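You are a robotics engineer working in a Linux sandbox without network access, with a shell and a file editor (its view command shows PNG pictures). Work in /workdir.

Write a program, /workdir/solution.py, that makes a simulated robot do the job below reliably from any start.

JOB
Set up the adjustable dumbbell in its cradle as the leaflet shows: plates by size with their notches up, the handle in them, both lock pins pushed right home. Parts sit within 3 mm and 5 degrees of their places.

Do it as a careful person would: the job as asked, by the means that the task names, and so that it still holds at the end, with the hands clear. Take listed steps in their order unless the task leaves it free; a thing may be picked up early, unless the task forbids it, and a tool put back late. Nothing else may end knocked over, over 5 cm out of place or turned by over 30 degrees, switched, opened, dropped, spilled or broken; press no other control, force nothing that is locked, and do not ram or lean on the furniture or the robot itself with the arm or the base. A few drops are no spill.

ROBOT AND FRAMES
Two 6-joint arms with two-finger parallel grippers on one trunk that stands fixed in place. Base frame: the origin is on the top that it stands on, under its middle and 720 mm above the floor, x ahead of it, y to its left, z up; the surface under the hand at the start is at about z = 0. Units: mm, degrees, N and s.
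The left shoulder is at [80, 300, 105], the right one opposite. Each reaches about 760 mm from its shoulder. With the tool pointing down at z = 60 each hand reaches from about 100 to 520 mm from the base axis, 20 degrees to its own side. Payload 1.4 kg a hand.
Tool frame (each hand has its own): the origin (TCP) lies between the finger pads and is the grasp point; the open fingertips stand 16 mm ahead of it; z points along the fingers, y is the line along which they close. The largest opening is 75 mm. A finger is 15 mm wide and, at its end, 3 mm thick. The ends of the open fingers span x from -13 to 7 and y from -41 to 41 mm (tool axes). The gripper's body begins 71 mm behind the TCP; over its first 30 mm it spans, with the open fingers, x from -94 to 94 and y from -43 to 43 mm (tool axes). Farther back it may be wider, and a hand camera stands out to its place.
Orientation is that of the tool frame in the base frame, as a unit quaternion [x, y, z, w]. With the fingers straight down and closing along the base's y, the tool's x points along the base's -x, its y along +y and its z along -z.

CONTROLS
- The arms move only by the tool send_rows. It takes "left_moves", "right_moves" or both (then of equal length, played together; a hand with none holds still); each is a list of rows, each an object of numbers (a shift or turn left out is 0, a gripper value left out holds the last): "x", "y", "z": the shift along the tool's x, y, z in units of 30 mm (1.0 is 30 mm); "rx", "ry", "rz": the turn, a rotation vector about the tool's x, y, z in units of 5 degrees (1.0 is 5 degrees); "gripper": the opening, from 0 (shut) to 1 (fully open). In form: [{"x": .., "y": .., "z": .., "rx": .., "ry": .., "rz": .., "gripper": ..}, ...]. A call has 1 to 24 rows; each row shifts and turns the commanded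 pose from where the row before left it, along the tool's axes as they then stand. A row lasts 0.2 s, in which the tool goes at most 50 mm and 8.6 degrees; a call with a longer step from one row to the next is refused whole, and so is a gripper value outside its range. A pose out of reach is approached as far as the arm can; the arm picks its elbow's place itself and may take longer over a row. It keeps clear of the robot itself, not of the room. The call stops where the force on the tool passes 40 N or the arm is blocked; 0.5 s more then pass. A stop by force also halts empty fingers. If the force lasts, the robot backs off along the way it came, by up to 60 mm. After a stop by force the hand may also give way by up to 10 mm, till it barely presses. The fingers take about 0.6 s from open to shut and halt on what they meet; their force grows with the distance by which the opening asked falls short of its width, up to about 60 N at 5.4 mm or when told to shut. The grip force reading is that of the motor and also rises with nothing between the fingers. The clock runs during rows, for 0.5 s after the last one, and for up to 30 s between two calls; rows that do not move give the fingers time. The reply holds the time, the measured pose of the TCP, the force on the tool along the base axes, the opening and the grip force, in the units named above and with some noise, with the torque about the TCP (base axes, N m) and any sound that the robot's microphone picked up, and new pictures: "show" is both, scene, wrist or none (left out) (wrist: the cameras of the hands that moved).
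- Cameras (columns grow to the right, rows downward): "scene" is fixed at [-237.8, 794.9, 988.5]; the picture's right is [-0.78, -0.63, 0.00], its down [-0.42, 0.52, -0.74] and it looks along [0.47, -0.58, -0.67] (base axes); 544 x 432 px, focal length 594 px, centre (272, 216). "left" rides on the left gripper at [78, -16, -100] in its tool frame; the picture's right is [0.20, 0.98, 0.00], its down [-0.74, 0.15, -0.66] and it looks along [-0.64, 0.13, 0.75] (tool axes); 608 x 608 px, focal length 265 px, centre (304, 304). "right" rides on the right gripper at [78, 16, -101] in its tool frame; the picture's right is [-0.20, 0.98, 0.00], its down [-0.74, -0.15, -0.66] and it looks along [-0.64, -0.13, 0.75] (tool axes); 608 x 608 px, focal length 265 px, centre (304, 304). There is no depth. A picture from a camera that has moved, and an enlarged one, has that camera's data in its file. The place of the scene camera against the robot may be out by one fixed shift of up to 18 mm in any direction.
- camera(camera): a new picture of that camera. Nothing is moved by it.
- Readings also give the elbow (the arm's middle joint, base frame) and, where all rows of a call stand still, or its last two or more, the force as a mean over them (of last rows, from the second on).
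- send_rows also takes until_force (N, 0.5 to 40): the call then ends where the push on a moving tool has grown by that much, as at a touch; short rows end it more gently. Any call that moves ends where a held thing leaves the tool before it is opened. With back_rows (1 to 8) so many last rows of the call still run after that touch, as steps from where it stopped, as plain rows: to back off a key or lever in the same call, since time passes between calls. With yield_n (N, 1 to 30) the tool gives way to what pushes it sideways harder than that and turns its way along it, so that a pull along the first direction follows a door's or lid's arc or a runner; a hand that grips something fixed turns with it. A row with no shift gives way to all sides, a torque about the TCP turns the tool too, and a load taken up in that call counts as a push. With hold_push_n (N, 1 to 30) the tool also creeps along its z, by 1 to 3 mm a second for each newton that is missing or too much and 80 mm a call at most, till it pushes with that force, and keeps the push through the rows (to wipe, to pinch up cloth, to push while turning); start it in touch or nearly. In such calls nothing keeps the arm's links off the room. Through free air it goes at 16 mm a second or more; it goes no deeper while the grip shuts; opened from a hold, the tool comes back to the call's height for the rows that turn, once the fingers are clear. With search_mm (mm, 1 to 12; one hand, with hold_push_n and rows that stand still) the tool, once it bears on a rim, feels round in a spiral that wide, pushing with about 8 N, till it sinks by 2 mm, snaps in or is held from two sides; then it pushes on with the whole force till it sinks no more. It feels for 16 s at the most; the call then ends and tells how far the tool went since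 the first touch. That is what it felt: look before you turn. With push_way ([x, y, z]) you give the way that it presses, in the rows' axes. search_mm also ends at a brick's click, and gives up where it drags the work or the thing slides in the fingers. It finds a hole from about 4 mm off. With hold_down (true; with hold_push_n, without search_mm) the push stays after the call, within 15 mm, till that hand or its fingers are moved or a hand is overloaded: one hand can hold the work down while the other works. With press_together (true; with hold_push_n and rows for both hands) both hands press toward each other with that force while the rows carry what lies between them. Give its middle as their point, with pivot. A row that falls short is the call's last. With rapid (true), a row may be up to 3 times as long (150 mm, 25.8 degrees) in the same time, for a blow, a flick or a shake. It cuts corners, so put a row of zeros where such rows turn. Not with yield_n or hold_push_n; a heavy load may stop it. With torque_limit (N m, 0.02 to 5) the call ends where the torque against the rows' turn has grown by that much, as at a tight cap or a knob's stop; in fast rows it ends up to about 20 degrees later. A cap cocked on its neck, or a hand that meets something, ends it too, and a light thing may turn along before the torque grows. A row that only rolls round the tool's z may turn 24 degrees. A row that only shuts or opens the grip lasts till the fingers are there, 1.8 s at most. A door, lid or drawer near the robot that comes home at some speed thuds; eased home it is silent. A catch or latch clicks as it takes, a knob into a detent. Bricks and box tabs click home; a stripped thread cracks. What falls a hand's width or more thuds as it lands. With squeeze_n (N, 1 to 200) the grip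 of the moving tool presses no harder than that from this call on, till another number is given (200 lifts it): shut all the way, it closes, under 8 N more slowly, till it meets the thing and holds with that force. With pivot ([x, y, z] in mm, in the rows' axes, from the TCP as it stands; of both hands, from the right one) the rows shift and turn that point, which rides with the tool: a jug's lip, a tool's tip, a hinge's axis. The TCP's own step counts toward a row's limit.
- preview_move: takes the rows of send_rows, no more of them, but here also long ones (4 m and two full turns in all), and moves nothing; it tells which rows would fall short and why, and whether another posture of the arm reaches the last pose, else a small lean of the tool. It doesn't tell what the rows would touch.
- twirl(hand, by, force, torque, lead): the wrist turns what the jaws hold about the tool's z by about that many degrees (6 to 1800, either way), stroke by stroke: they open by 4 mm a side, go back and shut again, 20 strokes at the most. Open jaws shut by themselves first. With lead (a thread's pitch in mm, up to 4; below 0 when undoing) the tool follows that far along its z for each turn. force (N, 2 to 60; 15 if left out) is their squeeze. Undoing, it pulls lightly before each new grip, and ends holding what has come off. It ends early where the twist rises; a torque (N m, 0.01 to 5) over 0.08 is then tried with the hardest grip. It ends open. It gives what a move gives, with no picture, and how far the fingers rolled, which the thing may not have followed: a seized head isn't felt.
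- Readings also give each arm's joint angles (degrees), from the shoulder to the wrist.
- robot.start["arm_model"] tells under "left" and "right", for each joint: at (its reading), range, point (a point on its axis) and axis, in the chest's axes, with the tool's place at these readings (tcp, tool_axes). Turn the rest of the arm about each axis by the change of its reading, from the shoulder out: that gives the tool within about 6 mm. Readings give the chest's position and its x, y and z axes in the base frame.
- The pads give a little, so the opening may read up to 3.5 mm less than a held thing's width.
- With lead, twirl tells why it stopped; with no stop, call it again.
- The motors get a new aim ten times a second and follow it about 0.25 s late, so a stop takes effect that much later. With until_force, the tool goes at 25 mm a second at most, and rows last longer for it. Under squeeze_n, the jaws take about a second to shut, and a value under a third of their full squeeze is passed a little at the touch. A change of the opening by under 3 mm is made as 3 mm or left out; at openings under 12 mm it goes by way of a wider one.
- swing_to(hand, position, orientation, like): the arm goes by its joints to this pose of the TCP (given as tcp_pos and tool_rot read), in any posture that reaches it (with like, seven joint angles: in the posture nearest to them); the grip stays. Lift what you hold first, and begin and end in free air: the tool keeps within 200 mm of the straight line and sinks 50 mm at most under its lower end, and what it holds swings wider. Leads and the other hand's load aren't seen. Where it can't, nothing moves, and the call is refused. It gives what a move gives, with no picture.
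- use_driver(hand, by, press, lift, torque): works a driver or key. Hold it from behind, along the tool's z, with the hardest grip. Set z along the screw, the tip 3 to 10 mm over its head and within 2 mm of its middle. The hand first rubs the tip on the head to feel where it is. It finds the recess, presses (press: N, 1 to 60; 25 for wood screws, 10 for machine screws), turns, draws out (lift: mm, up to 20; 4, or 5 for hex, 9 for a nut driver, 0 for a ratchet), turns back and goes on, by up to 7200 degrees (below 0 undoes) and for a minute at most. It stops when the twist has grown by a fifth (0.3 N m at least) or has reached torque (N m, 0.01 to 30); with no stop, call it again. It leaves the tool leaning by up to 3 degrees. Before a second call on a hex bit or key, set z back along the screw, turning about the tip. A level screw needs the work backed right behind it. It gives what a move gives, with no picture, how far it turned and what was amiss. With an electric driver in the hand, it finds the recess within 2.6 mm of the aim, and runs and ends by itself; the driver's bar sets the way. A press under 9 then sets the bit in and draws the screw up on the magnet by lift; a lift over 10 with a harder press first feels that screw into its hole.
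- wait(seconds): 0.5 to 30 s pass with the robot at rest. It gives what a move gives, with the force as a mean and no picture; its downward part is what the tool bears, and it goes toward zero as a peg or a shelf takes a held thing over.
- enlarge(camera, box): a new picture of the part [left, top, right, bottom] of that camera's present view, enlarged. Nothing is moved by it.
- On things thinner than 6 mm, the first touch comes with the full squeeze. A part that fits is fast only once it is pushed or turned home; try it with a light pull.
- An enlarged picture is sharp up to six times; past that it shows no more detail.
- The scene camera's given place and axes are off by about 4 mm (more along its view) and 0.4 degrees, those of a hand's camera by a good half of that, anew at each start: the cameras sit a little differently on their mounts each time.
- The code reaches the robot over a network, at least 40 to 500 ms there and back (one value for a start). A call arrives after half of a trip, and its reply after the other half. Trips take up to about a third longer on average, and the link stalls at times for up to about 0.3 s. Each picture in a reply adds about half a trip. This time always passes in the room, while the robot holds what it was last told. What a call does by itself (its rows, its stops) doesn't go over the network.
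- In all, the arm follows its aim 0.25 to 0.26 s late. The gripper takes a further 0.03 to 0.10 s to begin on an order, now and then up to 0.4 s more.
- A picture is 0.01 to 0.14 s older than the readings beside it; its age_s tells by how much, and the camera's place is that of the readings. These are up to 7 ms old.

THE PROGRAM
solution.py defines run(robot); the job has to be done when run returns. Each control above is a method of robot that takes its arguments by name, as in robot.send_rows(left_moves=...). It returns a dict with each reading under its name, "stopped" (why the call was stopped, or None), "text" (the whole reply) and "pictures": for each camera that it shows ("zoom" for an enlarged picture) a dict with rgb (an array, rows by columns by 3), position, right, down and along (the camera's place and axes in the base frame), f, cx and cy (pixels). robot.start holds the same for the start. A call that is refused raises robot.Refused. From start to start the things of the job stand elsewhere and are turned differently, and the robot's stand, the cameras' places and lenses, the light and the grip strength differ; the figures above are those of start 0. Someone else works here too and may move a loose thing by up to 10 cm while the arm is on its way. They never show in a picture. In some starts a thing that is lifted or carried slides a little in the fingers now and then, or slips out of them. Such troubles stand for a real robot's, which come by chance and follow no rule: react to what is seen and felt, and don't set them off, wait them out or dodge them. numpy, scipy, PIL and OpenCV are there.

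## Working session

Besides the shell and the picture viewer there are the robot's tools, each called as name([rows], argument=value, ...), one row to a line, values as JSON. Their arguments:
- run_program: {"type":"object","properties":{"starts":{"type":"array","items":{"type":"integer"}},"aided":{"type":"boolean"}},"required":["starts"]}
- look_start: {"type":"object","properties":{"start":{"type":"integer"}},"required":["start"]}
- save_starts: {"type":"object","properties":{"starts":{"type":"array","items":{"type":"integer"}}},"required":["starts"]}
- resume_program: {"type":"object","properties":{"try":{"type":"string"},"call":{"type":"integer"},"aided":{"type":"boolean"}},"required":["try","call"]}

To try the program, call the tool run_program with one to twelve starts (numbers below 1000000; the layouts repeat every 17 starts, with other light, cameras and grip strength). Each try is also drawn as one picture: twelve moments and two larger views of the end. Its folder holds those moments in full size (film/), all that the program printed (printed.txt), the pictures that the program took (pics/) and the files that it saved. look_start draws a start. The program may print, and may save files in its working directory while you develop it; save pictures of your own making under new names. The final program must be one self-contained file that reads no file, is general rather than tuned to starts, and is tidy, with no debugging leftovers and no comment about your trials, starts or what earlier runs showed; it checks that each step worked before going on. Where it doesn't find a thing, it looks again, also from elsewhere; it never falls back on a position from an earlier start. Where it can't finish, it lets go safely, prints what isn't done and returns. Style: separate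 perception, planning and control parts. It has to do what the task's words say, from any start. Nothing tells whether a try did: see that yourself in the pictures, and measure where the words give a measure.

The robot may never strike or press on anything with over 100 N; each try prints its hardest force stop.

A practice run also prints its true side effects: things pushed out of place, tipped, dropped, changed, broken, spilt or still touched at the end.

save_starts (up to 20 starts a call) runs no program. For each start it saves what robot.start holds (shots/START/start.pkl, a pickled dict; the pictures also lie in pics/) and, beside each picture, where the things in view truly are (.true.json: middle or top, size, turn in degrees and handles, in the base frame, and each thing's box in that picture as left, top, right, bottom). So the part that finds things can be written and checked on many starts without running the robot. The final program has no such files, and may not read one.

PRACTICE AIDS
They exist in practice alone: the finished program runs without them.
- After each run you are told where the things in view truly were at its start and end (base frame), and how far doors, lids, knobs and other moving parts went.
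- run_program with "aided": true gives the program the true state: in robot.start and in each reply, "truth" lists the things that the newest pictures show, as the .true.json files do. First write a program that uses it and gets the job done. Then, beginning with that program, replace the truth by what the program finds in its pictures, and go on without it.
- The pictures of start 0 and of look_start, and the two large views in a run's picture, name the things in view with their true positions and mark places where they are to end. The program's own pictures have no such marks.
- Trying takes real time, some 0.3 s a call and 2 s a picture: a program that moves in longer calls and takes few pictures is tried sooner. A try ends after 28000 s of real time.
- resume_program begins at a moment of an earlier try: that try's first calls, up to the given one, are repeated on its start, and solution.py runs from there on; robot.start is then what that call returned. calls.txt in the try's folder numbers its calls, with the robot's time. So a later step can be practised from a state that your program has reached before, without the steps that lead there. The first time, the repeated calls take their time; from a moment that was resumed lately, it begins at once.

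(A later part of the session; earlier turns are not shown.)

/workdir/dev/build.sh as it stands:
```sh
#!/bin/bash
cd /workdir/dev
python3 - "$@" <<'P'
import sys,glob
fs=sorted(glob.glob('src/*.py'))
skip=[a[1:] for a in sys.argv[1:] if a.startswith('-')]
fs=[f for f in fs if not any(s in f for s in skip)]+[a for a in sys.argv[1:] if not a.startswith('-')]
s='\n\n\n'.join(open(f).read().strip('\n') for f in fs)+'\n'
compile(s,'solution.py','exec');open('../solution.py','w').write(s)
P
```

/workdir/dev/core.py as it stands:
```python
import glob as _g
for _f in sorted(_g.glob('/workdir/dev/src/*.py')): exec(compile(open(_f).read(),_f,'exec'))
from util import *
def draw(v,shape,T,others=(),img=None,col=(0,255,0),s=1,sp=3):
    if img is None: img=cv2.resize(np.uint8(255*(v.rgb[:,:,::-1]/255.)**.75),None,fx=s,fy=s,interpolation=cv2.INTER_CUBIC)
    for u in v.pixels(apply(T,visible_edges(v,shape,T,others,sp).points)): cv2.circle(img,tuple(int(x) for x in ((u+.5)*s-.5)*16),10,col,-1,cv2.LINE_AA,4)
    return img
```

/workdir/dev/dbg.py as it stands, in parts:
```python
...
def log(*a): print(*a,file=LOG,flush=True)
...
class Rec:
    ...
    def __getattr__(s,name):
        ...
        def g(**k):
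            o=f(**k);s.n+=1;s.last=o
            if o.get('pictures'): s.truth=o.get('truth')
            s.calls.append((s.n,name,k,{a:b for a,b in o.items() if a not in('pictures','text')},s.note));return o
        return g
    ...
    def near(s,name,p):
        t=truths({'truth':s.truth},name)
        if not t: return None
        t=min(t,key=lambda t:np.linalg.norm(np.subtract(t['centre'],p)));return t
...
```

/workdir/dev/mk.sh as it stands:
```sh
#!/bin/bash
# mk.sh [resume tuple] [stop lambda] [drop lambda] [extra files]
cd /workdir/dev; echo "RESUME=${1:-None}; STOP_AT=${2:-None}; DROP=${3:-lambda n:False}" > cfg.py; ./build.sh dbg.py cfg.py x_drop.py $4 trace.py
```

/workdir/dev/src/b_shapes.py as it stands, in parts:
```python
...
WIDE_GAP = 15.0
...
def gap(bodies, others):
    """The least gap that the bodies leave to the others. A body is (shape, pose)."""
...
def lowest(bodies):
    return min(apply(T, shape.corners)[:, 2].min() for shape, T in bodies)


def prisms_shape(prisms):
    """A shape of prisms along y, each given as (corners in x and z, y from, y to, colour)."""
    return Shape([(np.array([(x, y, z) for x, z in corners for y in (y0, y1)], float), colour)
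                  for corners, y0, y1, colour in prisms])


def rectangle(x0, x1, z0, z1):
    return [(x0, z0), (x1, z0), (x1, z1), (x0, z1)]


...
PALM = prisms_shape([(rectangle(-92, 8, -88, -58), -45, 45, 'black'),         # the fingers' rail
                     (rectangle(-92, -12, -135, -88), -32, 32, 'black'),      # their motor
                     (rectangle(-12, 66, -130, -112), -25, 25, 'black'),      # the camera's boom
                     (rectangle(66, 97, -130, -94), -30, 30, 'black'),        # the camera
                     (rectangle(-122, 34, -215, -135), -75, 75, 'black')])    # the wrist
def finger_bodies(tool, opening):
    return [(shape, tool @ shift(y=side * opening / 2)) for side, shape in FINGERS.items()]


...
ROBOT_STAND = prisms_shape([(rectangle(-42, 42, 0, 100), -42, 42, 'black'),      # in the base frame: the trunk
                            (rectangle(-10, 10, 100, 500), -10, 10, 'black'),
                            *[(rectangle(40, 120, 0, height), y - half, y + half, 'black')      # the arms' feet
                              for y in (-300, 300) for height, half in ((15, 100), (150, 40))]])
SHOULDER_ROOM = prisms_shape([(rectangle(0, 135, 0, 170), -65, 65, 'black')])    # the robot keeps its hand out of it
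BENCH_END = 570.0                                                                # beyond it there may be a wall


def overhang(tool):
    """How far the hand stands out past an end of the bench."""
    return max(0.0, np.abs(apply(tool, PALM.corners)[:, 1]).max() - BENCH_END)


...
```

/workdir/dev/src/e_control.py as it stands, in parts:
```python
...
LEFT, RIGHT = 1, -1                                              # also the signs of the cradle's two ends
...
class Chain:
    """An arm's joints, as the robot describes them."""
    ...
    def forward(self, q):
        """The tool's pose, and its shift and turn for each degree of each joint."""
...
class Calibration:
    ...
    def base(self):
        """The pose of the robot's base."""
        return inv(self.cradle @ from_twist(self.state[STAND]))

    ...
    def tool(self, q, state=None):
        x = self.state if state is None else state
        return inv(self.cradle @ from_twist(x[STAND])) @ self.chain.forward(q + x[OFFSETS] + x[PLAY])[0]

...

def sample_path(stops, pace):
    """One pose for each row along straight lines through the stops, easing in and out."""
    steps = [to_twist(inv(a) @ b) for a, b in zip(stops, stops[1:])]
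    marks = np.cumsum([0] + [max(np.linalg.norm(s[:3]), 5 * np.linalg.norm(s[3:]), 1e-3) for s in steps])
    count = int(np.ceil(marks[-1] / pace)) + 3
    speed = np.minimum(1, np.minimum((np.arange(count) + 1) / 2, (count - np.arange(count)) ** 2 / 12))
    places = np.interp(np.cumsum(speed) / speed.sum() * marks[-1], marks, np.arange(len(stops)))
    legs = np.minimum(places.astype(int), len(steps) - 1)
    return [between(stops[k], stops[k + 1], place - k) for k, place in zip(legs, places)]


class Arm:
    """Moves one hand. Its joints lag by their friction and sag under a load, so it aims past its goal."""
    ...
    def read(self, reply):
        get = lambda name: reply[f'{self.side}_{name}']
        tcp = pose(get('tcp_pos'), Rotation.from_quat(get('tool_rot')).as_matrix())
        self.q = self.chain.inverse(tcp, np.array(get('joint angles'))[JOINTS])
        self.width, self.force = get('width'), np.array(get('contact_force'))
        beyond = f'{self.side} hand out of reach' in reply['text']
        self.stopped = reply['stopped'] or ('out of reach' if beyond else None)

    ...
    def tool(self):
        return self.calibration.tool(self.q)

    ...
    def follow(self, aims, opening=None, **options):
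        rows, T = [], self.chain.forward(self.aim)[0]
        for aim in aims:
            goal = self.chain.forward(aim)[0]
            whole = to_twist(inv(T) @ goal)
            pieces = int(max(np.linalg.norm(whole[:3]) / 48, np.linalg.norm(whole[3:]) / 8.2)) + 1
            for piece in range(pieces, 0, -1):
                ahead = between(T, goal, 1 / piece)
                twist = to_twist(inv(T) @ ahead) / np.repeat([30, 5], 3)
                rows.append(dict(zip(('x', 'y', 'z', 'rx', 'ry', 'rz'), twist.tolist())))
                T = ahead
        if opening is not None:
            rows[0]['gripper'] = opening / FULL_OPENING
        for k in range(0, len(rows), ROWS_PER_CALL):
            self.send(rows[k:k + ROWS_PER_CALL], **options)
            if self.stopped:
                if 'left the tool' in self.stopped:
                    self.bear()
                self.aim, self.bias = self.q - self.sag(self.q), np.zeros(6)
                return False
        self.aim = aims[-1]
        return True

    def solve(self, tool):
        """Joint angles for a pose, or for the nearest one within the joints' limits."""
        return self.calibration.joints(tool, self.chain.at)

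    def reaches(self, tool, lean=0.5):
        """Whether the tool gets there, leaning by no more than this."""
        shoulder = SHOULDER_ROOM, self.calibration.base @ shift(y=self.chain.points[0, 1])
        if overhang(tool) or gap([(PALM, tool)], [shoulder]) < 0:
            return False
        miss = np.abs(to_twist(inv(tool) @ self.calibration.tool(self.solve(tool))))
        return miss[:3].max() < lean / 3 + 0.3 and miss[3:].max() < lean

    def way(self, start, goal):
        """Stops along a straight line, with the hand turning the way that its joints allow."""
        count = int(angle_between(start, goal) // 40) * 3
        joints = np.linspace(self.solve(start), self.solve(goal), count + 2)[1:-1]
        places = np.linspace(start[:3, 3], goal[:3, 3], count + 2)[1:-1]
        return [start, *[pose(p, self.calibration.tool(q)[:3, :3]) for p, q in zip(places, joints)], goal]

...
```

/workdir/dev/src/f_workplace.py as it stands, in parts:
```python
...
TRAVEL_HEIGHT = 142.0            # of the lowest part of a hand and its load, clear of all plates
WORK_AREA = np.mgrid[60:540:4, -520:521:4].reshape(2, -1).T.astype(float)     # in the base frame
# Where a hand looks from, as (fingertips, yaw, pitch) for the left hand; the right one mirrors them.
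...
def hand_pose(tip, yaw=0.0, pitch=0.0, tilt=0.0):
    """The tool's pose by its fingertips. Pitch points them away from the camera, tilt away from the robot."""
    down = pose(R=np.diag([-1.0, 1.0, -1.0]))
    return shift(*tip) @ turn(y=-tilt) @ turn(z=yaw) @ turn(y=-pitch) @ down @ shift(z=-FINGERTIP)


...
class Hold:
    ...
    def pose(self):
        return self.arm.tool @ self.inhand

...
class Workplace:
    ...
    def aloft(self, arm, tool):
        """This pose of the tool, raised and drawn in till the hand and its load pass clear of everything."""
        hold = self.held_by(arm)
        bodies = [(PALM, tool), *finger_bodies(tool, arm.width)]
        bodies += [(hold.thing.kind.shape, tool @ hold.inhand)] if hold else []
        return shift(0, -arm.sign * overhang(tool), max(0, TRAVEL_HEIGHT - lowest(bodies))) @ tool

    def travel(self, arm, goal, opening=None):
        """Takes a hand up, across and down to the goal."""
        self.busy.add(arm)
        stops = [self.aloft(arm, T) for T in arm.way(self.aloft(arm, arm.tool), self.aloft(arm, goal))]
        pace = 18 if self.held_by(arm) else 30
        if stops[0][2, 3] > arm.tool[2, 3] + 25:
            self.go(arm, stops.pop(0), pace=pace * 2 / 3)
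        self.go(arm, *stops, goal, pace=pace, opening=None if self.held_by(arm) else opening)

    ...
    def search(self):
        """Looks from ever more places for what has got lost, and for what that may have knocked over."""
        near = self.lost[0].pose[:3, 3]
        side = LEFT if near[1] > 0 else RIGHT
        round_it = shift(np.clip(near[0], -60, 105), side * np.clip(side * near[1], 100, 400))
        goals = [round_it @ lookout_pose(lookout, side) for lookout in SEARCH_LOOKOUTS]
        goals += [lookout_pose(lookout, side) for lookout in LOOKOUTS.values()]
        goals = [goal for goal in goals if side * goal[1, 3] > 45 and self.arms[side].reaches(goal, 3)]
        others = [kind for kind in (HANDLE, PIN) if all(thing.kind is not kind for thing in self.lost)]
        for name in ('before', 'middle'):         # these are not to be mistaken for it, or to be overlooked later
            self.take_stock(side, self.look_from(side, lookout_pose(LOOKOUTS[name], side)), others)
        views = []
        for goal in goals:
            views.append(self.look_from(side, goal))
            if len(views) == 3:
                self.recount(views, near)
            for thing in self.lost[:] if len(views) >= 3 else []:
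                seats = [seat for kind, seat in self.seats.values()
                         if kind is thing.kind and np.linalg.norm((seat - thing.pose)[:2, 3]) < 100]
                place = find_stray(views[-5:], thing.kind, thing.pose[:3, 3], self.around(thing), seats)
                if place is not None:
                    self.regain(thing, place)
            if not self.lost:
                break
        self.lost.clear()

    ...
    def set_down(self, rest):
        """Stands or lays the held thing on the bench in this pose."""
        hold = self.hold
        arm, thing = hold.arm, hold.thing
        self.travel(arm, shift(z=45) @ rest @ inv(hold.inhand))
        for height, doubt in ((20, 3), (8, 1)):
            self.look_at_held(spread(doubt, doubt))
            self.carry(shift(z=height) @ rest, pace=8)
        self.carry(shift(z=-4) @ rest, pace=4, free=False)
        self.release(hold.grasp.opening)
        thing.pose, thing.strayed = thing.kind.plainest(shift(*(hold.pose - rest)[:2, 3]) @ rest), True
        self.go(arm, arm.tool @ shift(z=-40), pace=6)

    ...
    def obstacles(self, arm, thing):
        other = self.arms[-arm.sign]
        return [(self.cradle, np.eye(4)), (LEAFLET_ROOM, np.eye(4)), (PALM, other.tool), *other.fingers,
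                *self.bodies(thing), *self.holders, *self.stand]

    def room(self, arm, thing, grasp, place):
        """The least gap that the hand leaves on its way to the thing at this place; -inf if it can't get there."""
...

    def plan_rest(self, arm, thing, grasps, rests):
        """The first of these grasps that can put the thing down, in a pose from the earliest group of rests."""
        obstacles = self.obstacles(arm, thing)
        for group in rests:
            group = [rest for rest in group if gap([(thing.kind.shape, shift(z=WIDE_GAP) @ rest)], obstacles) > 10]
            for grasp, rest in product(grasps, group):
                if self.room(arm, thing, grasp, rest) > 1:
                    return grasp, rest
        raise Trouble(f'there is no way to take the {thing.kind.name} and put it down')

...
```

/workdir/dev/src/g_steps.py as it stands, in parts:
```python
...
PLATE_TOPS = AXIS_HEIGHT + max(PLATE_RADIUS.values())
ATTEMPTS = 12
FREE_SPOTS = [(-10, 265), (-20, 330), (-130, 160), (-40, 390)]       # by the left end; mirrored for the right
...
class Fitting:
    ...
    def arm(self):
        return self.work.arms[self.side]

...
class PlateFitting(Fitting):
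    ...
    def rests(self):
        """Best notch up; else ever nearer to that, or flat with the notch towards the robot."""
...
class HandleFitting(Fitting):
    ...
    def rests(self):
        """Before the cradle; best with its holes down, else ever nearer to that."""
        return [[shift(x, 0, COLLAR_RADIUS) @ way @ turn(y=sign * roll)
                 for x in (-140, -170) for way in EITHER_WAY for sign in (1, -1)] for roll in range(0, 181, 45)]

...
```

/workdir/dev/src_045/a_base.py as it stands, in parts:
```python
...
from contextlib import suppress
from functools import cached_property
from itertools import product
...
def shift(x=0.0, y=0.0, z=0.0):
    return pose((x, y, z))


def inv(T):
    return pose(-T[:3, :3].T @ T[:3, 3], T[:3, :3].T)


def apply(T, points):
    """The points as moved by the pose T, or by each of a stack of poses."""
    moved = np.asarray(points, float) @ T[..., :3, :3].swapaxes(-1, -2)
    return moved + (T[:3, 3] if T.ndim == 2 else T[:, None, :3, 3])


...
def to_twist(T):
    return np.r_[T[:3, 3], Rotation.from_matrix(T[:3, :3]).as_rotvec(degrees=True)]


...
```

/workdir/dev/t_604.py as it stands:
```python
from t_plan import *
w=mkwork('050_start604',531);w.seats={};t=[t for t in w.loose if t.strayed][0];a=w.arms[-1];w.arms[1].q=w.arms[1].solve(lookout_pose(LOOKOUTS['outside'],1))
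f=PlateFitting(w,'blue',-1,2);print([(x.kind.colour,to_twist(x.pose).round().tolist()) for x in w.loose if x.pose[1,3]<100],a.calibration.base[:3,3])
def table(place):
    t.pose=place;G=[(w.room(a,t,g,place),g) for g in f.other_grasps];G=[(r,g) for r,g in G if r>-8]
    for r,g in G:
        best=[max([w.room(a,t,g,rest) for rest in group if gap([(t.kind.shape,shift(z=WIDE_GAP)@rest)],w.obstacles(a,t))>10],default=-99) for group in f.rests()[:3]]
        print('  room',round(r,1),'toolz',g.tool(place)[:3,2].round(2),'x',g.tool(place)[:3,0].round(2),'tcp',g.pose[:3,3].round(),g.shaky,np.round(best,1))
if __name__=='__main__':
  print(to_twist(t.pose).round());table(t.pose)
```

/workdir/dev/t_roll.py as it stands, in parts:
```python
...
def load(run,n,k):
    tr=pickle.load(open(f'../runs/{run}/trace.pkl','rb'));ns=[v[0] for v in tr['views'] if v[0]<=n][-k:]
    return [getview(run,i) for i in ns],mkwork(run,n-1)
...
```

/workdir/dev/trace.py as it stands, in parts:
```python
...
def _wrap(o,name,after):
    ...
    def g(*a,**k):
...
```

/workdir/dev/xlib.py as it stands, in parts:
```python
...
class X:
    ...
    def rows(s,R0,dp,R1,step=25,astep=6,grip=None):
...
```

```bash
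cd /workdir/dev; cat > /tmp/t.py <<'P'
import sys;sys.path.insert(0,'/workdir/dev')
from t_604 import *
for place in (t.pose,shift(10,65)@t.pose,shift(-110,170)@t.pose,shift(-20,-60)@t.pose):
  print(place[:3,3])
  for g in f.other_grasps:
    T=g.tool(place)
    if g.width>20 and not g.shaky and T[0,2]>.4 and abs(T[1,2])<.1 and T[2,2]<-.4 and T[0,0]<0 and g.pose[0,3]>0:
        W=[T,g.tool(place,40)];ob=w.obstacles(a,t)
        print('  ',T[:3,2].round(2),'low',round(lowest([(PALM,T)]),1),round(lowest(finger_bodies(T@shift(z=-4),g.opening)),1),[a.reaches(x) for x in W],a.solve(T).round(),[round(gap([(PALM,x)],[(SHOULDER_ROOM,a.calibration.base@shift(y=-300))])) for x in W],[(round(gap([(PALM,T)],[o])),o[1][:3,3].round().tolist()) for o in ob if gap([(PALM,T)],[o])<6],round(w.room(a,t,g,place),1))
P
python3 -W ignore /tmp/t.py
```

```text
[('black', [105.0, -371.0, 52.0, 0.0, 0.0, -1.0]), ('black', [105.0, -257.0, 52.0, 0.0, 0.0, -0.0]), ('yellow', [-119.0, -324.0, 12.0, -0.0, -0.0, -180.0]), ('orange', [-144.0, 19.0, 40.0, 0.0, 0.0, -21.0]), ('blue', [-18.0, -329.0, 5.0, -69.0, -69.0, 69.0])] [-346.18   15.34   -0.92]
[ -17.84 -329.29    5.  ]
   [ 0.57  0.   -0.82] low 39.0 3.8 [False, False] [ -6. -28. 153.  14.  88.  -5.] [-2, -19] [] -inf
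   [ 0.71  0.   -0.71] low 14.6 3.3 [False, False] [ -7. -39. 163.   6.  86.  -5.] [-21, -31] [(1, [-334.0, 18.0, -1.0])] -inf
   [ 0.82  0.   -0.57] low -10.1 2.8 [False, False] [ -9. -49. 171.  -2.  84.  -6.] [-45, -37] [(-20, [-334.0, 18.0, -1.0])] -inf
[  -7.84 -264.29    5.  ]
   [ 0.57  0.   -0.82] low 39.0 3.8 [np.True_, False] [ 15. -23. 151.  13. 100.  12.] [11, -5] [] -inf
   [ 0.71  0.   -0.71] low 14.6 3.3 [False, False] [ 18. -32. 160.   3. 104.  12.] [-15, -18] [] -inf
   [ 0.82  0.   -0.57] low -10.1 2.8 [False, False] [ 21. -41. 170.  -8. 108.  12.] [-36, -31] [(-10, [-334.0, 18.0, -1.0])] -inf
[-127.84 -159.29    5.  ]
   [ 0.57  0.   -0.82] low 39.0 3.8 [np.True_, np.True_] [ 69. -24. 149.  35. 124.  64.] [6, 11] [] 0.1
   [ 0.71  0.   -0.71] low 14.6 3.3 [np.True_, np.True_] [ 79. -24. 152.  35. 135.  74.] [6, 11] [(2, [-144.0, 19.0, 40.0])] -8.8
   [ 0.82  0.   -0.57] low -10.1 2.8 [np.True_, np.True_] [ 89. -19. 154.  37. 146.  87.] [7, 11] [(-6, [-144.0, 19.0, 40.0])] -inf
[ -37.84 -389.29    5.  ]
   [ 0.57  0.   -0.82] low 39.0 3.8 [False, False] [-27. -28. 153.  18.  76. -23.] [-12, -14] [] -inf
   [ 0.71  0.   -0.71] low 14.6 3.3 [False, False] [-32. -37. 161.  10.  69. -25.] [-32, -14] [(-12, [-334.0, 18.0, -1.0])] -inf
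   [ 0.82  0.   -0.57] low -10.1 2.8 [False, False] [-39. -45. 169.   2.  60. -25.] [-57, -33] [(-37, [-334.0, 18.0, -1.0])] -inf
```

```bash
cd /workdir/dev; cat > x_prev.py <<'P'
def run(robot):
    import pickle
    s=robot.start;out=[];rng=np.random.default_rng(2)
    a=Arm(robot,RIGHT);T=a.tool
    globals()['SHOULDER_ROOM']=prisms_shape([(rectangle(0,1,0,1),-1,1,'black')])
    while len(out)<900:
        g=hand_pose((rng.uniform(170,360),rng.uniform(-450,-120),rng.uniform(5,200)),rng.uniform(-70,70),rng.uniform(10,66),rng.uniform(-15,15)*(rng.random()<.5))
        if rng.random()<.25: g=hand_pose((rng.uniform(150,300),rng.uniform(-450,-120),rng.uniform(5,200)),rng.uniform(-130,130),rng.uniform(-20,40),rng.uniform(0,60))
        d=gap([(PALM,g)],[(prisms_shape([(rectangle(0,160,0,230),-390,-210,'black')]),np.eye(4))])
        if d>0 or not a.reaches(g) or g[2,2]>-.4 or lowest([(PALM,g)])<7: continue
        W=a.way(T,g);rows=[]
        for A,B in zip(W,W[1:]):
            rows.append(dict(zip(('x','y','z','rx','ry','rz'),(to_twist(inv(A)@B)/np.repeat([30,5],3)).tolist())))
        try: r=robot.preview_move(right_moves=rows)
        except robot.Refused as e: continue
        out.append((g,a.solve(g),len(rows),r['text']))
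    pickle.dump((out,s['arm_model'],s['chest position'],s['chest axes']),open('prev.pkl','wb'))
P
./build.sh x_prev.py
```

```text
(no output)
```

run_program(starts=[543], aided=true)

```text
start 543: the program ran to its end; ended at 249 s after 900 calls; force stops 0; side effects: none; picture: runs/051_start543/film.png
truly, at the start (base frame, mm): large weight plate middle [455.0, 312.0, 57.0], turned -90.0 degrees; large weight plate middle [455.0, 198.0, 57.0], turned -90.0 degrees; medium weight plate middle [455.0, 350.0, 51.0], turned -90.0 degrees; medium weight plate middle [455.0, 236.0, 51.0], turned -90.0 degrees; small weight plate middle [455.0, 160.0, 45.0], turned -90.0 degrees; small weight plate middle [455.0, 274.0, 45.0], turned -90.0 degrees; lock pin middle [230.0, 268.0, 12.0], turned -1.0 degrees; large weight plate middle [455.0, -390.0, 57.0], turned -90.0 degrees; large weight plate middle [455.0, -276.0, 57.0], turned -90.0 degrees; medium weight plate middle [455.0, -238.0, 51.0], turned -90.0 degrees; medium weight plate middle [455.0, -352.0, 51.0], turned -90.0 degrees; small weight plate middle [455.0, -200.0, 45.0], turned -90.0 degrees; small weight plate middle [455.0, -314.0, 45.0], turned -90.0 degrees; lock pin middle [230.0, -308.0, 12.0], turned -179.0 degrees; dumbbell handle middle [229.0, -9.0, 40.0], turned -94.0 degrees; steel handle weight middle [230.0, 495.0, 50.0], turned -90.0 degrees
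truly, at the end (base frame, mm): large weight plate middle [455.0, 312.0, 57.0], turned -90.0 degrees; large weight plate middle [455.0, 198.0, 57.0], turned -90.0 degrees; medium weight plate middle [455.0, 350.0, 51.0], turned -90.0 degrees; medium weight plate middle [455.0, 236.0, 51.0], turned -90.0 degrees; small weight plate middle [455.0, 160.0, 45.0], turned -90.0 degrees; small weight plate middle [455.0, 274.0, 45.0], turned -90.0 degrees; lock pin middle [230.0, 268.0, 12.0], turned -1.0 degrees; large weight plate middle [455.0, -390.0, 57.0], turned -90.0 degrees; large weight plate middle [455.0, -276.0, 57.0], turned -90.0 degrees; medium weight plate middle [455.0, -238.0, 51.0], turned -90.0 degrees; medium weight plate middle [455.0, -352.0, 51.0], turned -90.0 degrees; small weight plate middle [455.0, -200.0, 45.0], turned -90.0 degrees; small weight plate middle [455.0, -314.0, 45.0], turned -90.0 degrees; lock pin middle [230.0, -308.0, 12.0], turned -179.0 degrees; dumbbell handle middle [229.0, -9.0, 40.0], turned -94.0 degrees; steel handle weight middle [230.0, 495.0, 50.0], turned -90.0 degrees
```

```bash
cd /workdir/dev; ./mk.sh; cat > t_prev2.py <<'P'
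from show import *
import re
out=[]
for r in('048','051'):
    o,am,cp,ca=pickle.load(open(f'../runs/{r}_start543/prev.pkl','rb'));out+=o
ch=Chain(am['right'],pose(cp,np.transpose(ca)))
def pts(q):
    turns=Rotation.from_rotvec(ch.axes*(q-ch.at)[:,None],degrees=True).as_matrix();T=np.eye(4);P=[]
    for p,R in zip(ch.points,turns): P.append(apply(T,p));T=T@pose(p-R@p,R)
    return np.array(P)
bad=np.array(['body' in t and str(n) in re.findall(r'\d+',re.search(r'row ([\d, ]+)',t).group(1)) for g,q,n,t in out])
far=np.array([gap([(PALM,o[0])],[(ROBOT_STAND,np.eye(4))]) for o in out])
print(len(out),bad.sum())
if __name__=='__main__':
  for x1,h,top in((135,65,170),(125,55,165),(120,50,160),(115,50,170),(125,55,150),(130,60,150),(120,60,180)):
    box=prisms_shape([(rectangle(0,x1,0,top),-300-h,-300+h,'black')])
    g=np.array([gap([(PALM,o[0])],[(box,np.eye(4))]) for o in out]);ok=(g>0)
    print(x1,h,top,'escaped',(ok&bad).sum(),(ok&bad&(far>6)).sum(),'good rejected',(~ok&~bad).sum())
  def segd(X,a,b):
    t=np.clip((X-a)@(b-a)/((b-a)@(b-a)),0,1);return np.linalg.norm(X-a-t[:,None]*(b-a),axis=1).min()
  F=[]
  for g,q,n,t in out:
    P=pts(q);cam=apply(g,[[78,16,-101]]);wr=P[4:6]
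    F.append([segd(X,a,b) for X in(cam,wr,apply(g,PALM.pieces[0][0])) for a,b in((np.array([60,-300,0.]),np.array([60,-300,105.])),(P[1],P[2]))])
  F=np.array(F);np.set_printoptions(suppress=True,linewidth=170)
  for k,n in enumerate('cam-foot cam-upper wrist-foot wrist-upper rail-foot rail-upper'.split()): print(n,'good pct',np.percentile(F[~bad,k],[0,.5,2,5]).round(),'bad',np.percentile(F[bad,k],[10,50,75,90,100]).round())
  lim=np.percentile(F[~bad],.3,axis=0)+8;esc=bad&(F>lim).all(1);print(lim,esc.sum(),(~bad&~(F>lim).all(1)).sum())
  print(np.c_[F,far,[o[1] for o in out],[o[0][:3,3] for o in out]][esc].round()[:30])
P
python3 -W ignore t_prev2.py
```

```text
1600 235
135 65 170 escaped 5 2 good rejected 374
125 55 165 escaped 9 5 good rejected 253
120 50 160 escaped 15 9 good rejected 193
115 50 170 escaped 15 7 good rejected 208
125 55 150 escaped 19 10 good rejected 191
130 60 150 escaped 17 9 good rejected 226
120 60 180 escaped 6 2 good rejected 319
cam-foot good pct [70. 80. 88. 97.] bad [ 41.  72.  90. 135. 226.]
cam-upper good pct [51. 65. 72. 79.] bad [ 31.  59.  79. 121. 220.]
wrist-foot good pct [100. 120. 145. 160.] bad [106. 151. 172. 189. 315.]
wrist-upper good pct [ 81. 102. 128. 144.] bad [ 91. 135. 157. 174. 266.]
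rail-foot good pct [ 60.  78.  85. 100.] bad [ 52.  98. 118. 135. 251.]
rail-upper good pct [42. 61. 70. 83.] bad [ 42.  82. 105. 120. 223.]
[ 85.81  71.44 116.56  99.49  80.69  66.19] 14 48
[[ 189.  151.  315.  266.  251.  223.  -39.  103.    4.  111.   61.  128.    1.  103.  -27.  109.]
 [ 136.  138.  177.  158.  179.  162.    1.   81.  -41.  167.   -4.   98.    5.  119.  -49.   41.]
 [ 165.  150.  144.  126.   93.   77.   12.  -60.  -31.  147.   66.   79.  -96.  115. -418.   34.]
 [ 166.  150.  191.  170.  105.   86.   15.  -80.   -7.  137.   64.   86.   51.  128. -417.   30.]
 [ 140.   98.  225.  197.  130.  111.  -22.   95.   10.  128.   70.  106.  -27.  112. -163.   39.]
 [ 178.  164.  151.  133.   98.   81.   12.  -44.  -25.  145.   65.   90.  -92.  121. -422.   33.]
 [ 111.  107.  182.  162.  156.  147.    2.   99.  -26.  161.    8.  127.  -26.  142.  -82.   29.]
 [ 177.  164.  147.  128.   98.   80.   14.   79.  -27.  150.   58.  125.   98.  147. -175.   23.]
 [  89.   87.  148.  130.  139.  120.  -26.   51.  -59.  164.   22.   97.    5.  204. -145.   55.]
 [ 104.  108.  165.  146.  136.  121.  -18.  -52.  -39.  162.   17.   61.  -30.  238. -427.   27.]
 [  99.   86.  144.  129.  126.  110.  -19.   50.  -71.  163.   25.  115.   12.  236. -186.   99.]
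 [ 123.  122.  159.  140.  114.   97.   -3.   71.  -36.  157.   33.  131.   45.  197. -163.   33.]
 [  93.   95.  141.  122.  107.   92.  -34.   33.  -48.  162.   31.  112.   28.  232. -241.   22.]
 [ 122.  111.  164.  145.  115.   97.  -10.   56.  -38.  155.   35.  116.   40.  202. -173.   32.]]
```

```bash
cd /workdir/dev; python3 - <<'P'
def sub(f,a,b):
    s=open(f).read(); assert s.count(a)==1,(f,a,s.count(a)); open(f,'w').write(s.replace(a,b))
sub('src/b_shapes.py','''SHOULDER_ROOM = prisms_shape([(rectangle(0, 135, 0, 170), -65, 65, 'black')])    # the robot keeps its hand out of it
BENCH_END = 570.0                                                                # beyond it there may be a wall
''','''BENCH_END = 570.0       # from the cradle's middle; beyond it there may be a wall
''')
sub('src/e_control.py','''        shoulder = SHOULDER_ROOM, self.calibration.base @ shift(y=self.chain.points[0, 1])
        if overhang(tool) or gap([(PALM, tool)], [shoulder]) < 0:
            return False
        miss = np.abs(to_twist(inv(tool) @ self.calibration.tool(self.solve(tool))))
        return miss[:3].max() < lean / 3 + 0.3 and miss[3:].max() < lean
''','''        miss = np.abs(to_twist(inv(tool) @ self.calibration.tool(self.solve(tool))))
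        return miss[:3].max() < lean / 3 + 0.3 and miss[3:].max() < lean and not overhang(tool)

    def may_pass(self, *stops):
        """Asks the robot whether the hand gets through these stops clear of the robot's own body."""
        tools = [self.chain.forward(q)[0] for q in (self.aim, *map(self.solve, stops))]
        rows = [as_row(a, b) for a, b in zip(tools, tools[1:])]
        return 'short' not in self.robot.preview_move(**{f'{self.side}_moves': rows})['text']
''')
sub('src/e_control.py','''                twist = to_twist(inv(T) @ ahead) / np.repeat([30, 5], 3)
                rows.append(dict(zip(('x', 'y', 'z', 'rx', 'ry', 'rz'), twist.tolist())))
''','''                rows.append(as_row(T, ahead))
''')
sub('src/e_control.py','''def sample_path(stops, pace):''','''def as_row(a, b):
    """The row that takes the tool from one pose to the other."""
    twist = to_twist(inv(a) @ b) / np.repeat([30, 5], 3)
    return dict(zip(('x', 'y', 'z', 'rx', 'ry', 'rz'), twist.tolist()))


def sample_path(stops, pace):''')
sub('src/f_workplace.py','''    def travel(self, arm, goal, opening=None):
        """Takes a hand up, across and down to the goal."""
        self.busy.add(arm)
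        stops = [self.aloft(arm, T) for T in arm.way(self.aloft(arm, arm.tool), self.aloft(arm, goal))]
''','''    def high_road(self, arm, goal):
        """Stops from over the hand to over the goal."""
        return [self.aloft(arm, T) for T in arm.way(self.aloft(arm, arm.tool), self.aloft(arm, goal))]

    def travel(self, arm, goal, opening=None):
        """Takes a hand up, across and down to the goal."""
        self.busy.add(arm)
        stops = self.high_road(arm, goal)
''')
sub('src/f_workplace.py','''    def plan_rest(self, arm, thing, grasps, rests):
        """The first of these grasps that can put the thing down, in a pose from the earliest group of rests."""
        obstacles = self.obstacles(arm, thing)
        for group in rests:
            group = [rest for rest in group if gap([(thing.kind.shape, shift(z=WIDE_GAP) @ rest)], obstacles) > 10]
            for grasp, rest in product(grasps, group):
                if self.room(arm, thing, grasp, rest) > 1:
                    return grasp, rest
''','''    def allowed(self, arm, tool):
        """Whether the robot lets the hand come to this pose from behind, and leave it that way."""
        back = tool @ shift(z=-BACK_OFF - 5)
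        return arm.may_pass(*self.high_road(arm, back), shift(z=80) @ back, shift(z=40) @ back, back, tool)

    def plan_rest(self, arm, thing, grasps, rests):
        """The first of these grasps that can put the thing down, in a pose from the earliest group of rests."""
        obstacles = self.obstacles(arm, thing)
        may_take = cache(lambda grasp: self.hold or self.allowed(arm, grasp.tool(thing.pose)))
        for group in rests:
            group = [rest for rest in group if gap([(thing.kind.shape, shift(z=WIDE_GAP) @ rest)], obstacles) > 10]
            for grasp, rest in product(grasps, group):
                if self.room(arm, thing, grasp, rest) > 1 and may_take(grasp) and self.allowed(arm, grasp.tool(rest)):
                    return grasp, rest
''')
sub('src/f_workplace.py','arm.tool @ shift(z=-40), pace=6)','arm.tool @ shift(z=-BACK_OFF), pace=6)')
sub('src/f_workplace.py','WORK_AREA = ','BACK_OFF = 36.0                  # that far the fingers draw back from a thing that they have put down\nWORK_AREA = ')
sub('src/a_base.py','import cached_property','import cache, cached_property')
sub('src/g_steps.py','ATTEMPTS = 12','ATTEMPTS = 16')
P
awk 'length>120' src/*.py; cat >> trace.py <<'P'
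_wrap(Arm,'may_pass',lambda r,a,*s:r or log(' preview',robot.n,s[-1][:3,3].round(),s[-1][:3,2].round(2),len(s),robot.pv[:150]))
P
python3 - <<'P'
s=open('/workdir/dev/dbg.py').read()
s=s.replace("o=f(**k);s.n+=1;s.last=o","o=f(**k);s.n+=1\n            if name=='preview_move': s.pv=o['text'];return o\n            s.last=o")
open('/workdir/dev/dbg.py','w').write(s)
P
grep "^==" ../runs/050_start604/log.txt | tail -12; ./mk.sh "('050_start604',531)"
```

```text
== seat a blue plate in slot 3 of the right end call 275 t 480.0 real 579
== seat a blue plate in slot 3 of the right end call 317 t 558.2 real 685
== seat a blue plate in slot 3 of the right end call 339 t 595.3 real 726
== seat a blue plate in slot 3 of the right end call 377 t None real 850
== seat a blue plate in slot 3 of the right end call 392 t None real 920
== seat a blue plate in slot 3 of the right end call 418 t 784.7 real 1026
== seat a blue plate in slot 3 of the right end call 436 t None real 1118
== seat a blue plate in slot 3 of the right end call 531 t 1020.3 real 1342
== seat a blue plate in slot 3 of the right end call 605 t 1151.0 real 1474
== seat a blue plate in slot 3 of the right end call 627 t 1194.7 real 1518
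== seat a blue plate in slot 3 of the right end abandon call 718 t 1362.9 real 1683
== clear call 718 t 1362.9 real 1683
```

resume_program(try="050_start604", call=531, aided=true)

```text
start 604: the program ran to its end; ended at 1673 s after 336 calls; force stops 0; side effects: none; picture: runs/052_start604/film.png
truly, at the start (base frame, mm): large weight plate middle [455.0, 312.0, 57.0], turned -90.0 degrees; large weight plate middle [455.0, 198.0, 57.0], turned -90.0 degrees; medium weight plate middle [455.0, 350.0, 51.0], turned -90.0 degrees; medium weight plate middle [455.0, 236.0, 51.0], turned -90.0 degrees; small weight plate middle [455.0, 160.0, 45.0], turned -90.0 degrees; small weight plate middle [455.0, 274.0, 45.0], turned -90.0 degrees; lock pin middle [230.0, 268.0, 12.0], turned -1.0 degrees; large weight plate middle [455.0, -390.0, 57.0], turned -90.0 degrees; large weight plate middle [455.0, -276.0, 57.0], turned -90.0 degrees; medium weight plate middle [455.0, -238.0, 51.0], turned -90.0 degrees; medium weight plate middle [455.0, -352.0, 51.0], turned -90.0 degrees; small weight plate middle [455.0, -200.0, 45.0], turned -90.0 degrees; small weight plate middle [455.0, -314.0, 45.0], turned -90.0 degrees; lock pin middle [230.0, -308.0, 12.0], turned -179.0 degrees; dumbbell handle middle [210.0, 0.0, 40.0], turned -111.0 degrees; steel handle weight middle [230.0, 495.0, 50.0], turned -90.0 degrees
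truly, at the end (base frame, mm): large weight plate middle [349.0, 64.0, 62.0], turned -90.0 degrees; large weight plate middle [350.0, 78.0, 62.0], turned -90.0 degrees; medium weight plate middle [350.0, 92.0, 62.0], turned -90.0 degrees; medium weight plate middle [350.0, 105.0, 62.0], turned -90.0 degrees; small weight plate middle [350.0, 132.0, 62.0], turned -90.0 degrees; small weight plate middle [350.0, 119.0, 62.0], turned -90.0 degrees; lock pin middle [349.0, 100.0, 35.0], turned -180.0 degrees; large weight plate middle [350.0, -104.0, 62.0], turned -90.0 degrees; large weight plate middle [350.0, -117.0, 62.0], turned -90.0 degrees; medium weight plate middle [350.0, -145.0, 62.0], turned -90.0 degrees; medium weight plate middle [350.0, -131.0, 62.0], turned 90.0 degrees; small weight plate middle [350.0, -172.0, 62.0], turned -90.0 degrees; small weight plate middle [350.0, -159.0, 62.0], turned -90.0 degrees; lock pin middle [350.0, -140.0, 35.0], turned 180.0 degrees; dumbbell handle middle [350.0, -20.0, 62.0], turned -90.0 degrees; dumbbell leaflet middle [629.0, -63.0, 133.0], turned -89.0 degrees
Trouble: the black plate slipped out of the fingers.
The dumbbell is set up.
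```

```bash
cd /workdir/dev; grep "^ plan\|^ preview\|TROUBLE\|^ stray" ../runs/052_start604/log.txt | sed 's/  */ /g' | cut -c1-200 | head; grep "^==" ../runs/050_start611/log.txt | grep handle; python3 -W ignore show.py 050_start604 3 0.6 "(0,0,608,608)" 376 385 387 389 391 402
```

```text
 plan 4 grasp [ 29. -13. 15. -84. -84. -59.] 34.0 tool [ -33. -300. 18. -0. 160. -0.] rest [ -10. -265. 5. -69. -69. 69.]
 plan 4 grasp [ 29. -13. 18. -94. -94. -49.] 34.0 tool [ -27. -235. 18. -0. 145. 0.] rest [ -10. -265. 46. 0. 0. -25.]
TROUBLE 671 the black plate slipped out of the fingers
 stray 681 black plate 3 (array([ 102.3, -255.3, 55.6, 0. , 0.7, -0.4]), 'normal', array([0.01, 1. , 0. ]), 'up', array([ 0.01, -0. , 1. ]), 'true-est [-0.3 -0.7 1.4] y-91.0 t0')
== lay the handle in the plates call 302 t None real 848
== lay the handle in the plates call 312 t 615.3 real 906Traceback (most recent call last):
  File "/workdir/dev/show.py", line 12, in <module>
    v=getview(run,int(n));im=cv2.resize(np.uint8(255*(v.rgb[:,:,::-1]/255.)**.7),None,fx=s,fy=s,interpolation=cv2.INTER_CUBIC)
  File "/workdir/dev/show.py", line 7, in getview
    fs=fs[len(fs)-len(tr['views']):];k=[v[0] for v in tr['views']].index(n);_,side,(P,w,M),fits=tr['views'][k]
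                                       ~~~~~~~~~~~~~~~~~~~~~~~~~~~~~~~~~^^^
ValueError: 376 is not in list
```

View /tmp/a.png

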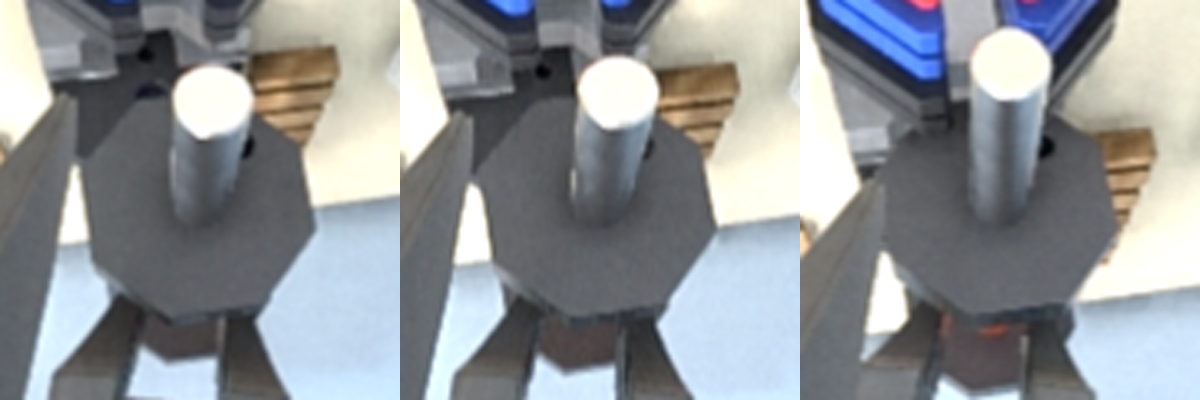

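```bash
cd /workdir/dev; awk '/^ plan 1 grasp \[ 29. -12.   5./,/^TROUBLE 392/' ../runs/050_start604/log.txt | sed 's/  */ /g' | cut -c1-150 | head -60
```

```text
 plan 1 grasp [ 29. -12. 5. -62. 62. 74.] 34.0 tool [-115. -137. 17. -162. 67. 14.] rest [ -40. -390. 5. -42. -101. 101.]
 go 373 r [-106. -151. 160.] err [-0.8 -0.9 1.9 0.4 -1.5 -0.4] F [ 0.2 -1.3 -1. ] w 48.1 
 go 374 r [-111. -141. 117.] err [ 1.7 -0.6 0.1 0.2 -0.2 0.2] F [0.2 0.1 0.3] w 48.1 
 orient 375 r 0.56 1254 
 sight 375 blue 0.67 194 [-128.2 -159.2 2.7 -85.4 -34.5 35.3] true-est [ 0.2 -1.8 2.3] y153.0 t90
 go 376 r [-107. -139. 47.] err [-0.5 0. -1.9 -0.2 0.5 -0.1] F [0.5 0.3 0.4] w 48.1 
 orient 377 r 0.52 640 
 sight 377 blue 0.03 179 [-128.6 -159.5 5.3 -85. -34.9 35.1] true-est [-70.4 24.5 -0.3] y153.0 t90
TROUBLE 377 the blue plate is not where it was
== seat a blue plate in slot 3 of the right end call 377 t None real 850
 go 378 r [-106. -137. 159.] err [-0.8 -0.7 -0.6 -0.2 0.1 -0.3] F [-1.1 -1.2 -1. ] w 48.1 
 go 380 r [-103. -270. 166.] err [ 0.4 -0.2 -0.3 -0. -0.4 0.4] F [-0.2 -0.9 1. ] w 75.0 
 orient 381 r 0.55 792 
 found handle []
 found lock pin []
 go 382 r [-132. -73. 166.] err [-0.6 3.3 0.9 0.4 0.3 -0.1] F [-0.4 -1.4 -1.4] w 75.0 
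 orient 383 r 0.61 1698 
 found handle []
 found lock pin []
 go 384 r [ -86. -159. 180.] err [-2.1 -2.5 1. -0.3 0.2 -0. ] F [0.6 1.2 0. ] w 75.0 
 orient 385 r 0.63 1261 
 go 386 r [ -65. -214. 180.] err [-0.8 0.8 -1.1 -0. -0. 0.1] F [0.4 0.1 0.4] w 75.0 
 orient 387 r 0.61 1398 
 go 388 r [ -65. -105. 180.] err [ 0.3 0.3 -1. 0.4 -0.3 0.3] F [1.1 0.5 0.1] w 75.0 
 orient 389 r 0.66 843 
 sight 389 yellow 0.00 0 [-119.8 -326. 11.8 -0. -0. -179.7] true-est [0. 1. 0.2] y-179.0 t90
 sight 389 yellow 0.49 103 [-119.1 -325.6 10.7 -0.1 0.9 -178.7] true-est [0. 0.6 0.9] y-179.0 t90
 sight 389 yellow 0.55 148 [-119.4 -324.1 11.4 -2.6 1.8 -179.4] true-est [-0.3 -0.9 -0.1] y-179.0 t90
 sight 389 orange 0.00 0 [-139.2 20.9 37.8 -0. 0.3 -21. ] true-est [-0.8 -0.9 2.2] y-111.0 t0
 sight 389 orange 0.21 51 [-135.4 20. 38.3 1.9 -0.4 -8.3] true-est [-4.6 -0. 1.7] y-111.0 t0
 sight 389 orange 0.76 314 [-139. 22.8 38. 0.3 -0.5 -21.4] true-est [-1. -2.8 2. ] y-111.0 t0
 sight 389 blue 0.00 0 [-195.8 -133.6 26.5 -69.4 10.9 14. ] true-est [ -3.2 -1.4 -21.5] y153.0 t90
 sight 389 blue 0.25 28 [-195.9 -134.2 26.2 -69.4 11.2 13.9] true-est [ -3.1 -0.8 -21.2] y153.0 t90
 sight 389 blue 0.37 73 [-195.4 -133.9 27.3 -70.2 10.4 13. ] true-est [ -3.6 -1.1 -22.3] y153.0 t90
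 sight 389 blue 0.00 0 [-197.2 -122.1 24.4 -26.7 -133.8 -99.5] true-est [ -1.8 -12.9 -19.4] y153.0 t90
 sight 389 blue 0.38 35 [-196.6 -125.7 21.3 -24.5 -137.6 -90.3] true-est [ -2.4 -9.3 -16.3] y153.0 t90
 sight 389 blue 0.33 50 [-197.2 -127.4 23.2 -23.8 -137.7 -90.6] true-est [ -1.8 -7.6 -18.2] y153.0 t90
 stray 389 blue plate 3 (array([-197.2, -127.4, 28.7, 10.9, -102.4, -79.4]), 'normal', array([0.36, 0.38, 0.85]), 'up', array([-0.69, 0.73, -0.03]), '
 go 390 l [-94. 379. 175.] err [-0.5 -0.1 -1.7 -0.1 0.5 -0. ] F [ 0.4 -0.9 -0.1] w 75.0 
 plan 3 grasp [ 26. 13. -13. 96. -62. 8.] 37.5 tool [-200. -147. 53. -7. 163. -33.] rest [ -10. -265. 46. 69. -0. 166.]
 go 391 r [-207. -136. 150.] err [-0.6 -0.9 -1.5 11.7 0.9 4.2] F [ 0.6 -0.8 1. ] w 52.0 
 orient 392 r 0.61 1124 
 sight 392 blue 0.19 175 [-208.7 -134.9 27.8 17.1 -100.4 -75.1] true-est [ 9.7 -0.1 -22.8] y153.0 t90
 sight 392 blue 0.13 165 [-196.4 -127.4 29.5 10.1 -102. -79.5] true-est [ -2.6 -7.6 -24.5] y153.0 t90
TROUBLE 392 the blue plate is not where it was
```

```bash
cd /workdir/dev; python3 -W ignore show.py 050_start604 3 0.62 "(0,0,608,608)" 375 377 385 387 389 392
```

```text
(no output)
```

View /tmp/a.png

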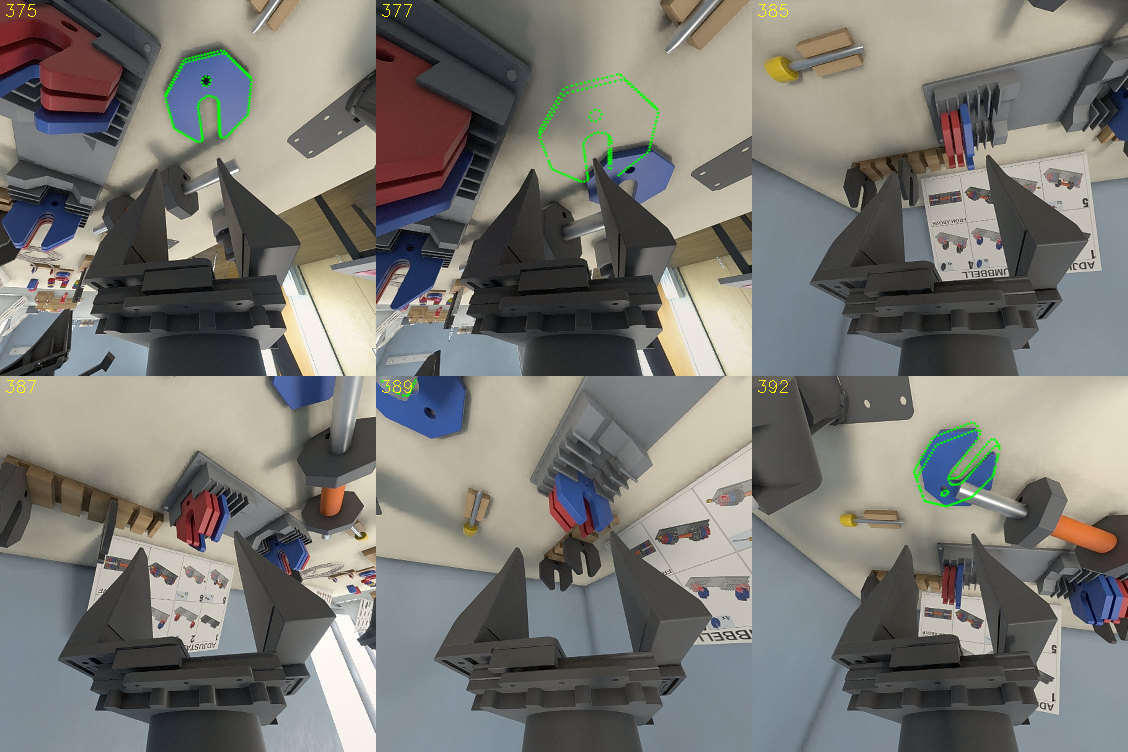

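```bash
cd /workdir/dev; python3 - <<'P'
def sub(f,a,b):
    s=open(f).read(); assert s.count(a)==1,(f,a,s.count(a)); open(f,'w').write(s.replace(a,b))
sub('src/f_workplace.py','''        round_it = shift(np.clip(near[0], -60, 105), side * np.clip(side * near[1], 100, 400))
''','''        arm = self.arms[side]
        round_it = shift(np.clip(near[0], -125, 105), side * np.clip(side * near[1], 100, 400))
''')
sub('src/f_workplace.py','''if side * goal[1, 3] > 45 and self.arms[side].reaches(goal, 3)]''','''if goal[0, 3] > -200 and side * goal[1, 3] > 45 and arm.reaches(goal, 3)]''')
sub('src/f_workplace.py','''        for goal in goals:
            views.append''','''        for goal in filter(lambda goal: arm.may_pass(*self.high_road(arm, goal), goal), goals):
            views.append''')
P
awk 'length>120' src/*.py; ./mk.sh "('050_start604',377)" "lambda k:'black' in k"
```

```text
(no output)
```

resume_program(try="050_start604", call=377, aided=true)

```text
start 604: the program ran to its end; ended at 922 s after 122 calls; force stops 0; side effects: none; picture: runs/053_start604/film.png
truly, at the start (base frame, mm): large weight plate middle [455.0, 312.0, 57.0], turned -90.0 degrees; large weight plate middle [455.0, 198.0, 57.0], turned -90.0 degrees; medium weight plate middle [455.0, 350.0, 51.0], turned -90.0 degrees; medium weight plate middle [455.0, 236.0, 51.0], turned -90.0 degrees; small weight plate middle [455.0, 160.0, 45.0], turned -90.0 degrees; small weight plate middle [455.0, 274.0, 45.0], turned -90.0 degrees; lock pin middle [230.0, 268.0, 12.0], turned -1.0 degrees; large weight plate middle [455.0, -390.0, 57.0], turned -90.0 degrees; large weight plate middle [455.0, -276.0, 57.0], turned -90.0 degrees; medium weight plate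 middle [455.0, -238.0, 51.0], turned -90.0 degrees; medium weight plate middle [455.0, -352.0, 51.0], turned -90.0 degrees; small weight plate middle [455.0, -200.0, 45.0], turned -90.0 degrees; small weight plate middle [455.0, -314.0, 45.0], turned -90.0 degrees; lock pin middle [230.0, -308.0, 12.0], turned -179.0 degrees; dumbbell handle middle [210.0, 0.0, 40.0], turned -111.0 degrees; steel handle weight middle [230.0, 495.0, 50.0], turned -90.0 degrees
truly, at the end (base frame, mm): large weight plate middle [455.0, 312.0, 57.0], turned -90.0 degrees; large weight plate middle [455.0, 198.0, 57.0], turned -90.0 degrees; medium weight plate middle [350.0, 92.0, 62.0], turned -90.0 degrees; medium weight plate middle [350.0, 105.0, 62.0], turned -90.0 degrees; small weight plate middle [350.0, 133.0, 62.0], turned -90.0 degrees; small weight plate middle [350.0, 119.0, 62.0], turned -90.0 degrees; lock pin middle [230.0, 268.0, 12.0], turned -1.0 degrees; large weight plate middle [455.0, -390.0, 57.0], turned -90.0 degrees; large weight plate middle [455.0, -276.0, 57.0], turned -90.0 degrees; medium weight plate middle [350.0, -145.0, 62.0], turned -90.0 degrees; medium weight plate middle [350.0, -131.0, 62.0], turned 90.0 degrees; small weight plate middle [350.0, -173.0, 62.0], turned -90.0 degrees; small weight plate middle [350.0, -159.0, 62.0], turned -90.0 degrees; lock pin middle [230.0, -308.0, 12.0], turned -179.0 degrees; dumbbell handle middle [213.0, 22.0, 40.0], turned -118.0 degrees; dumbbell leaflet middle [629.0, -63.0, 133.0], turned -89.0 degrees
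Trouble: the blue plate was missed by the grip.
halted
```

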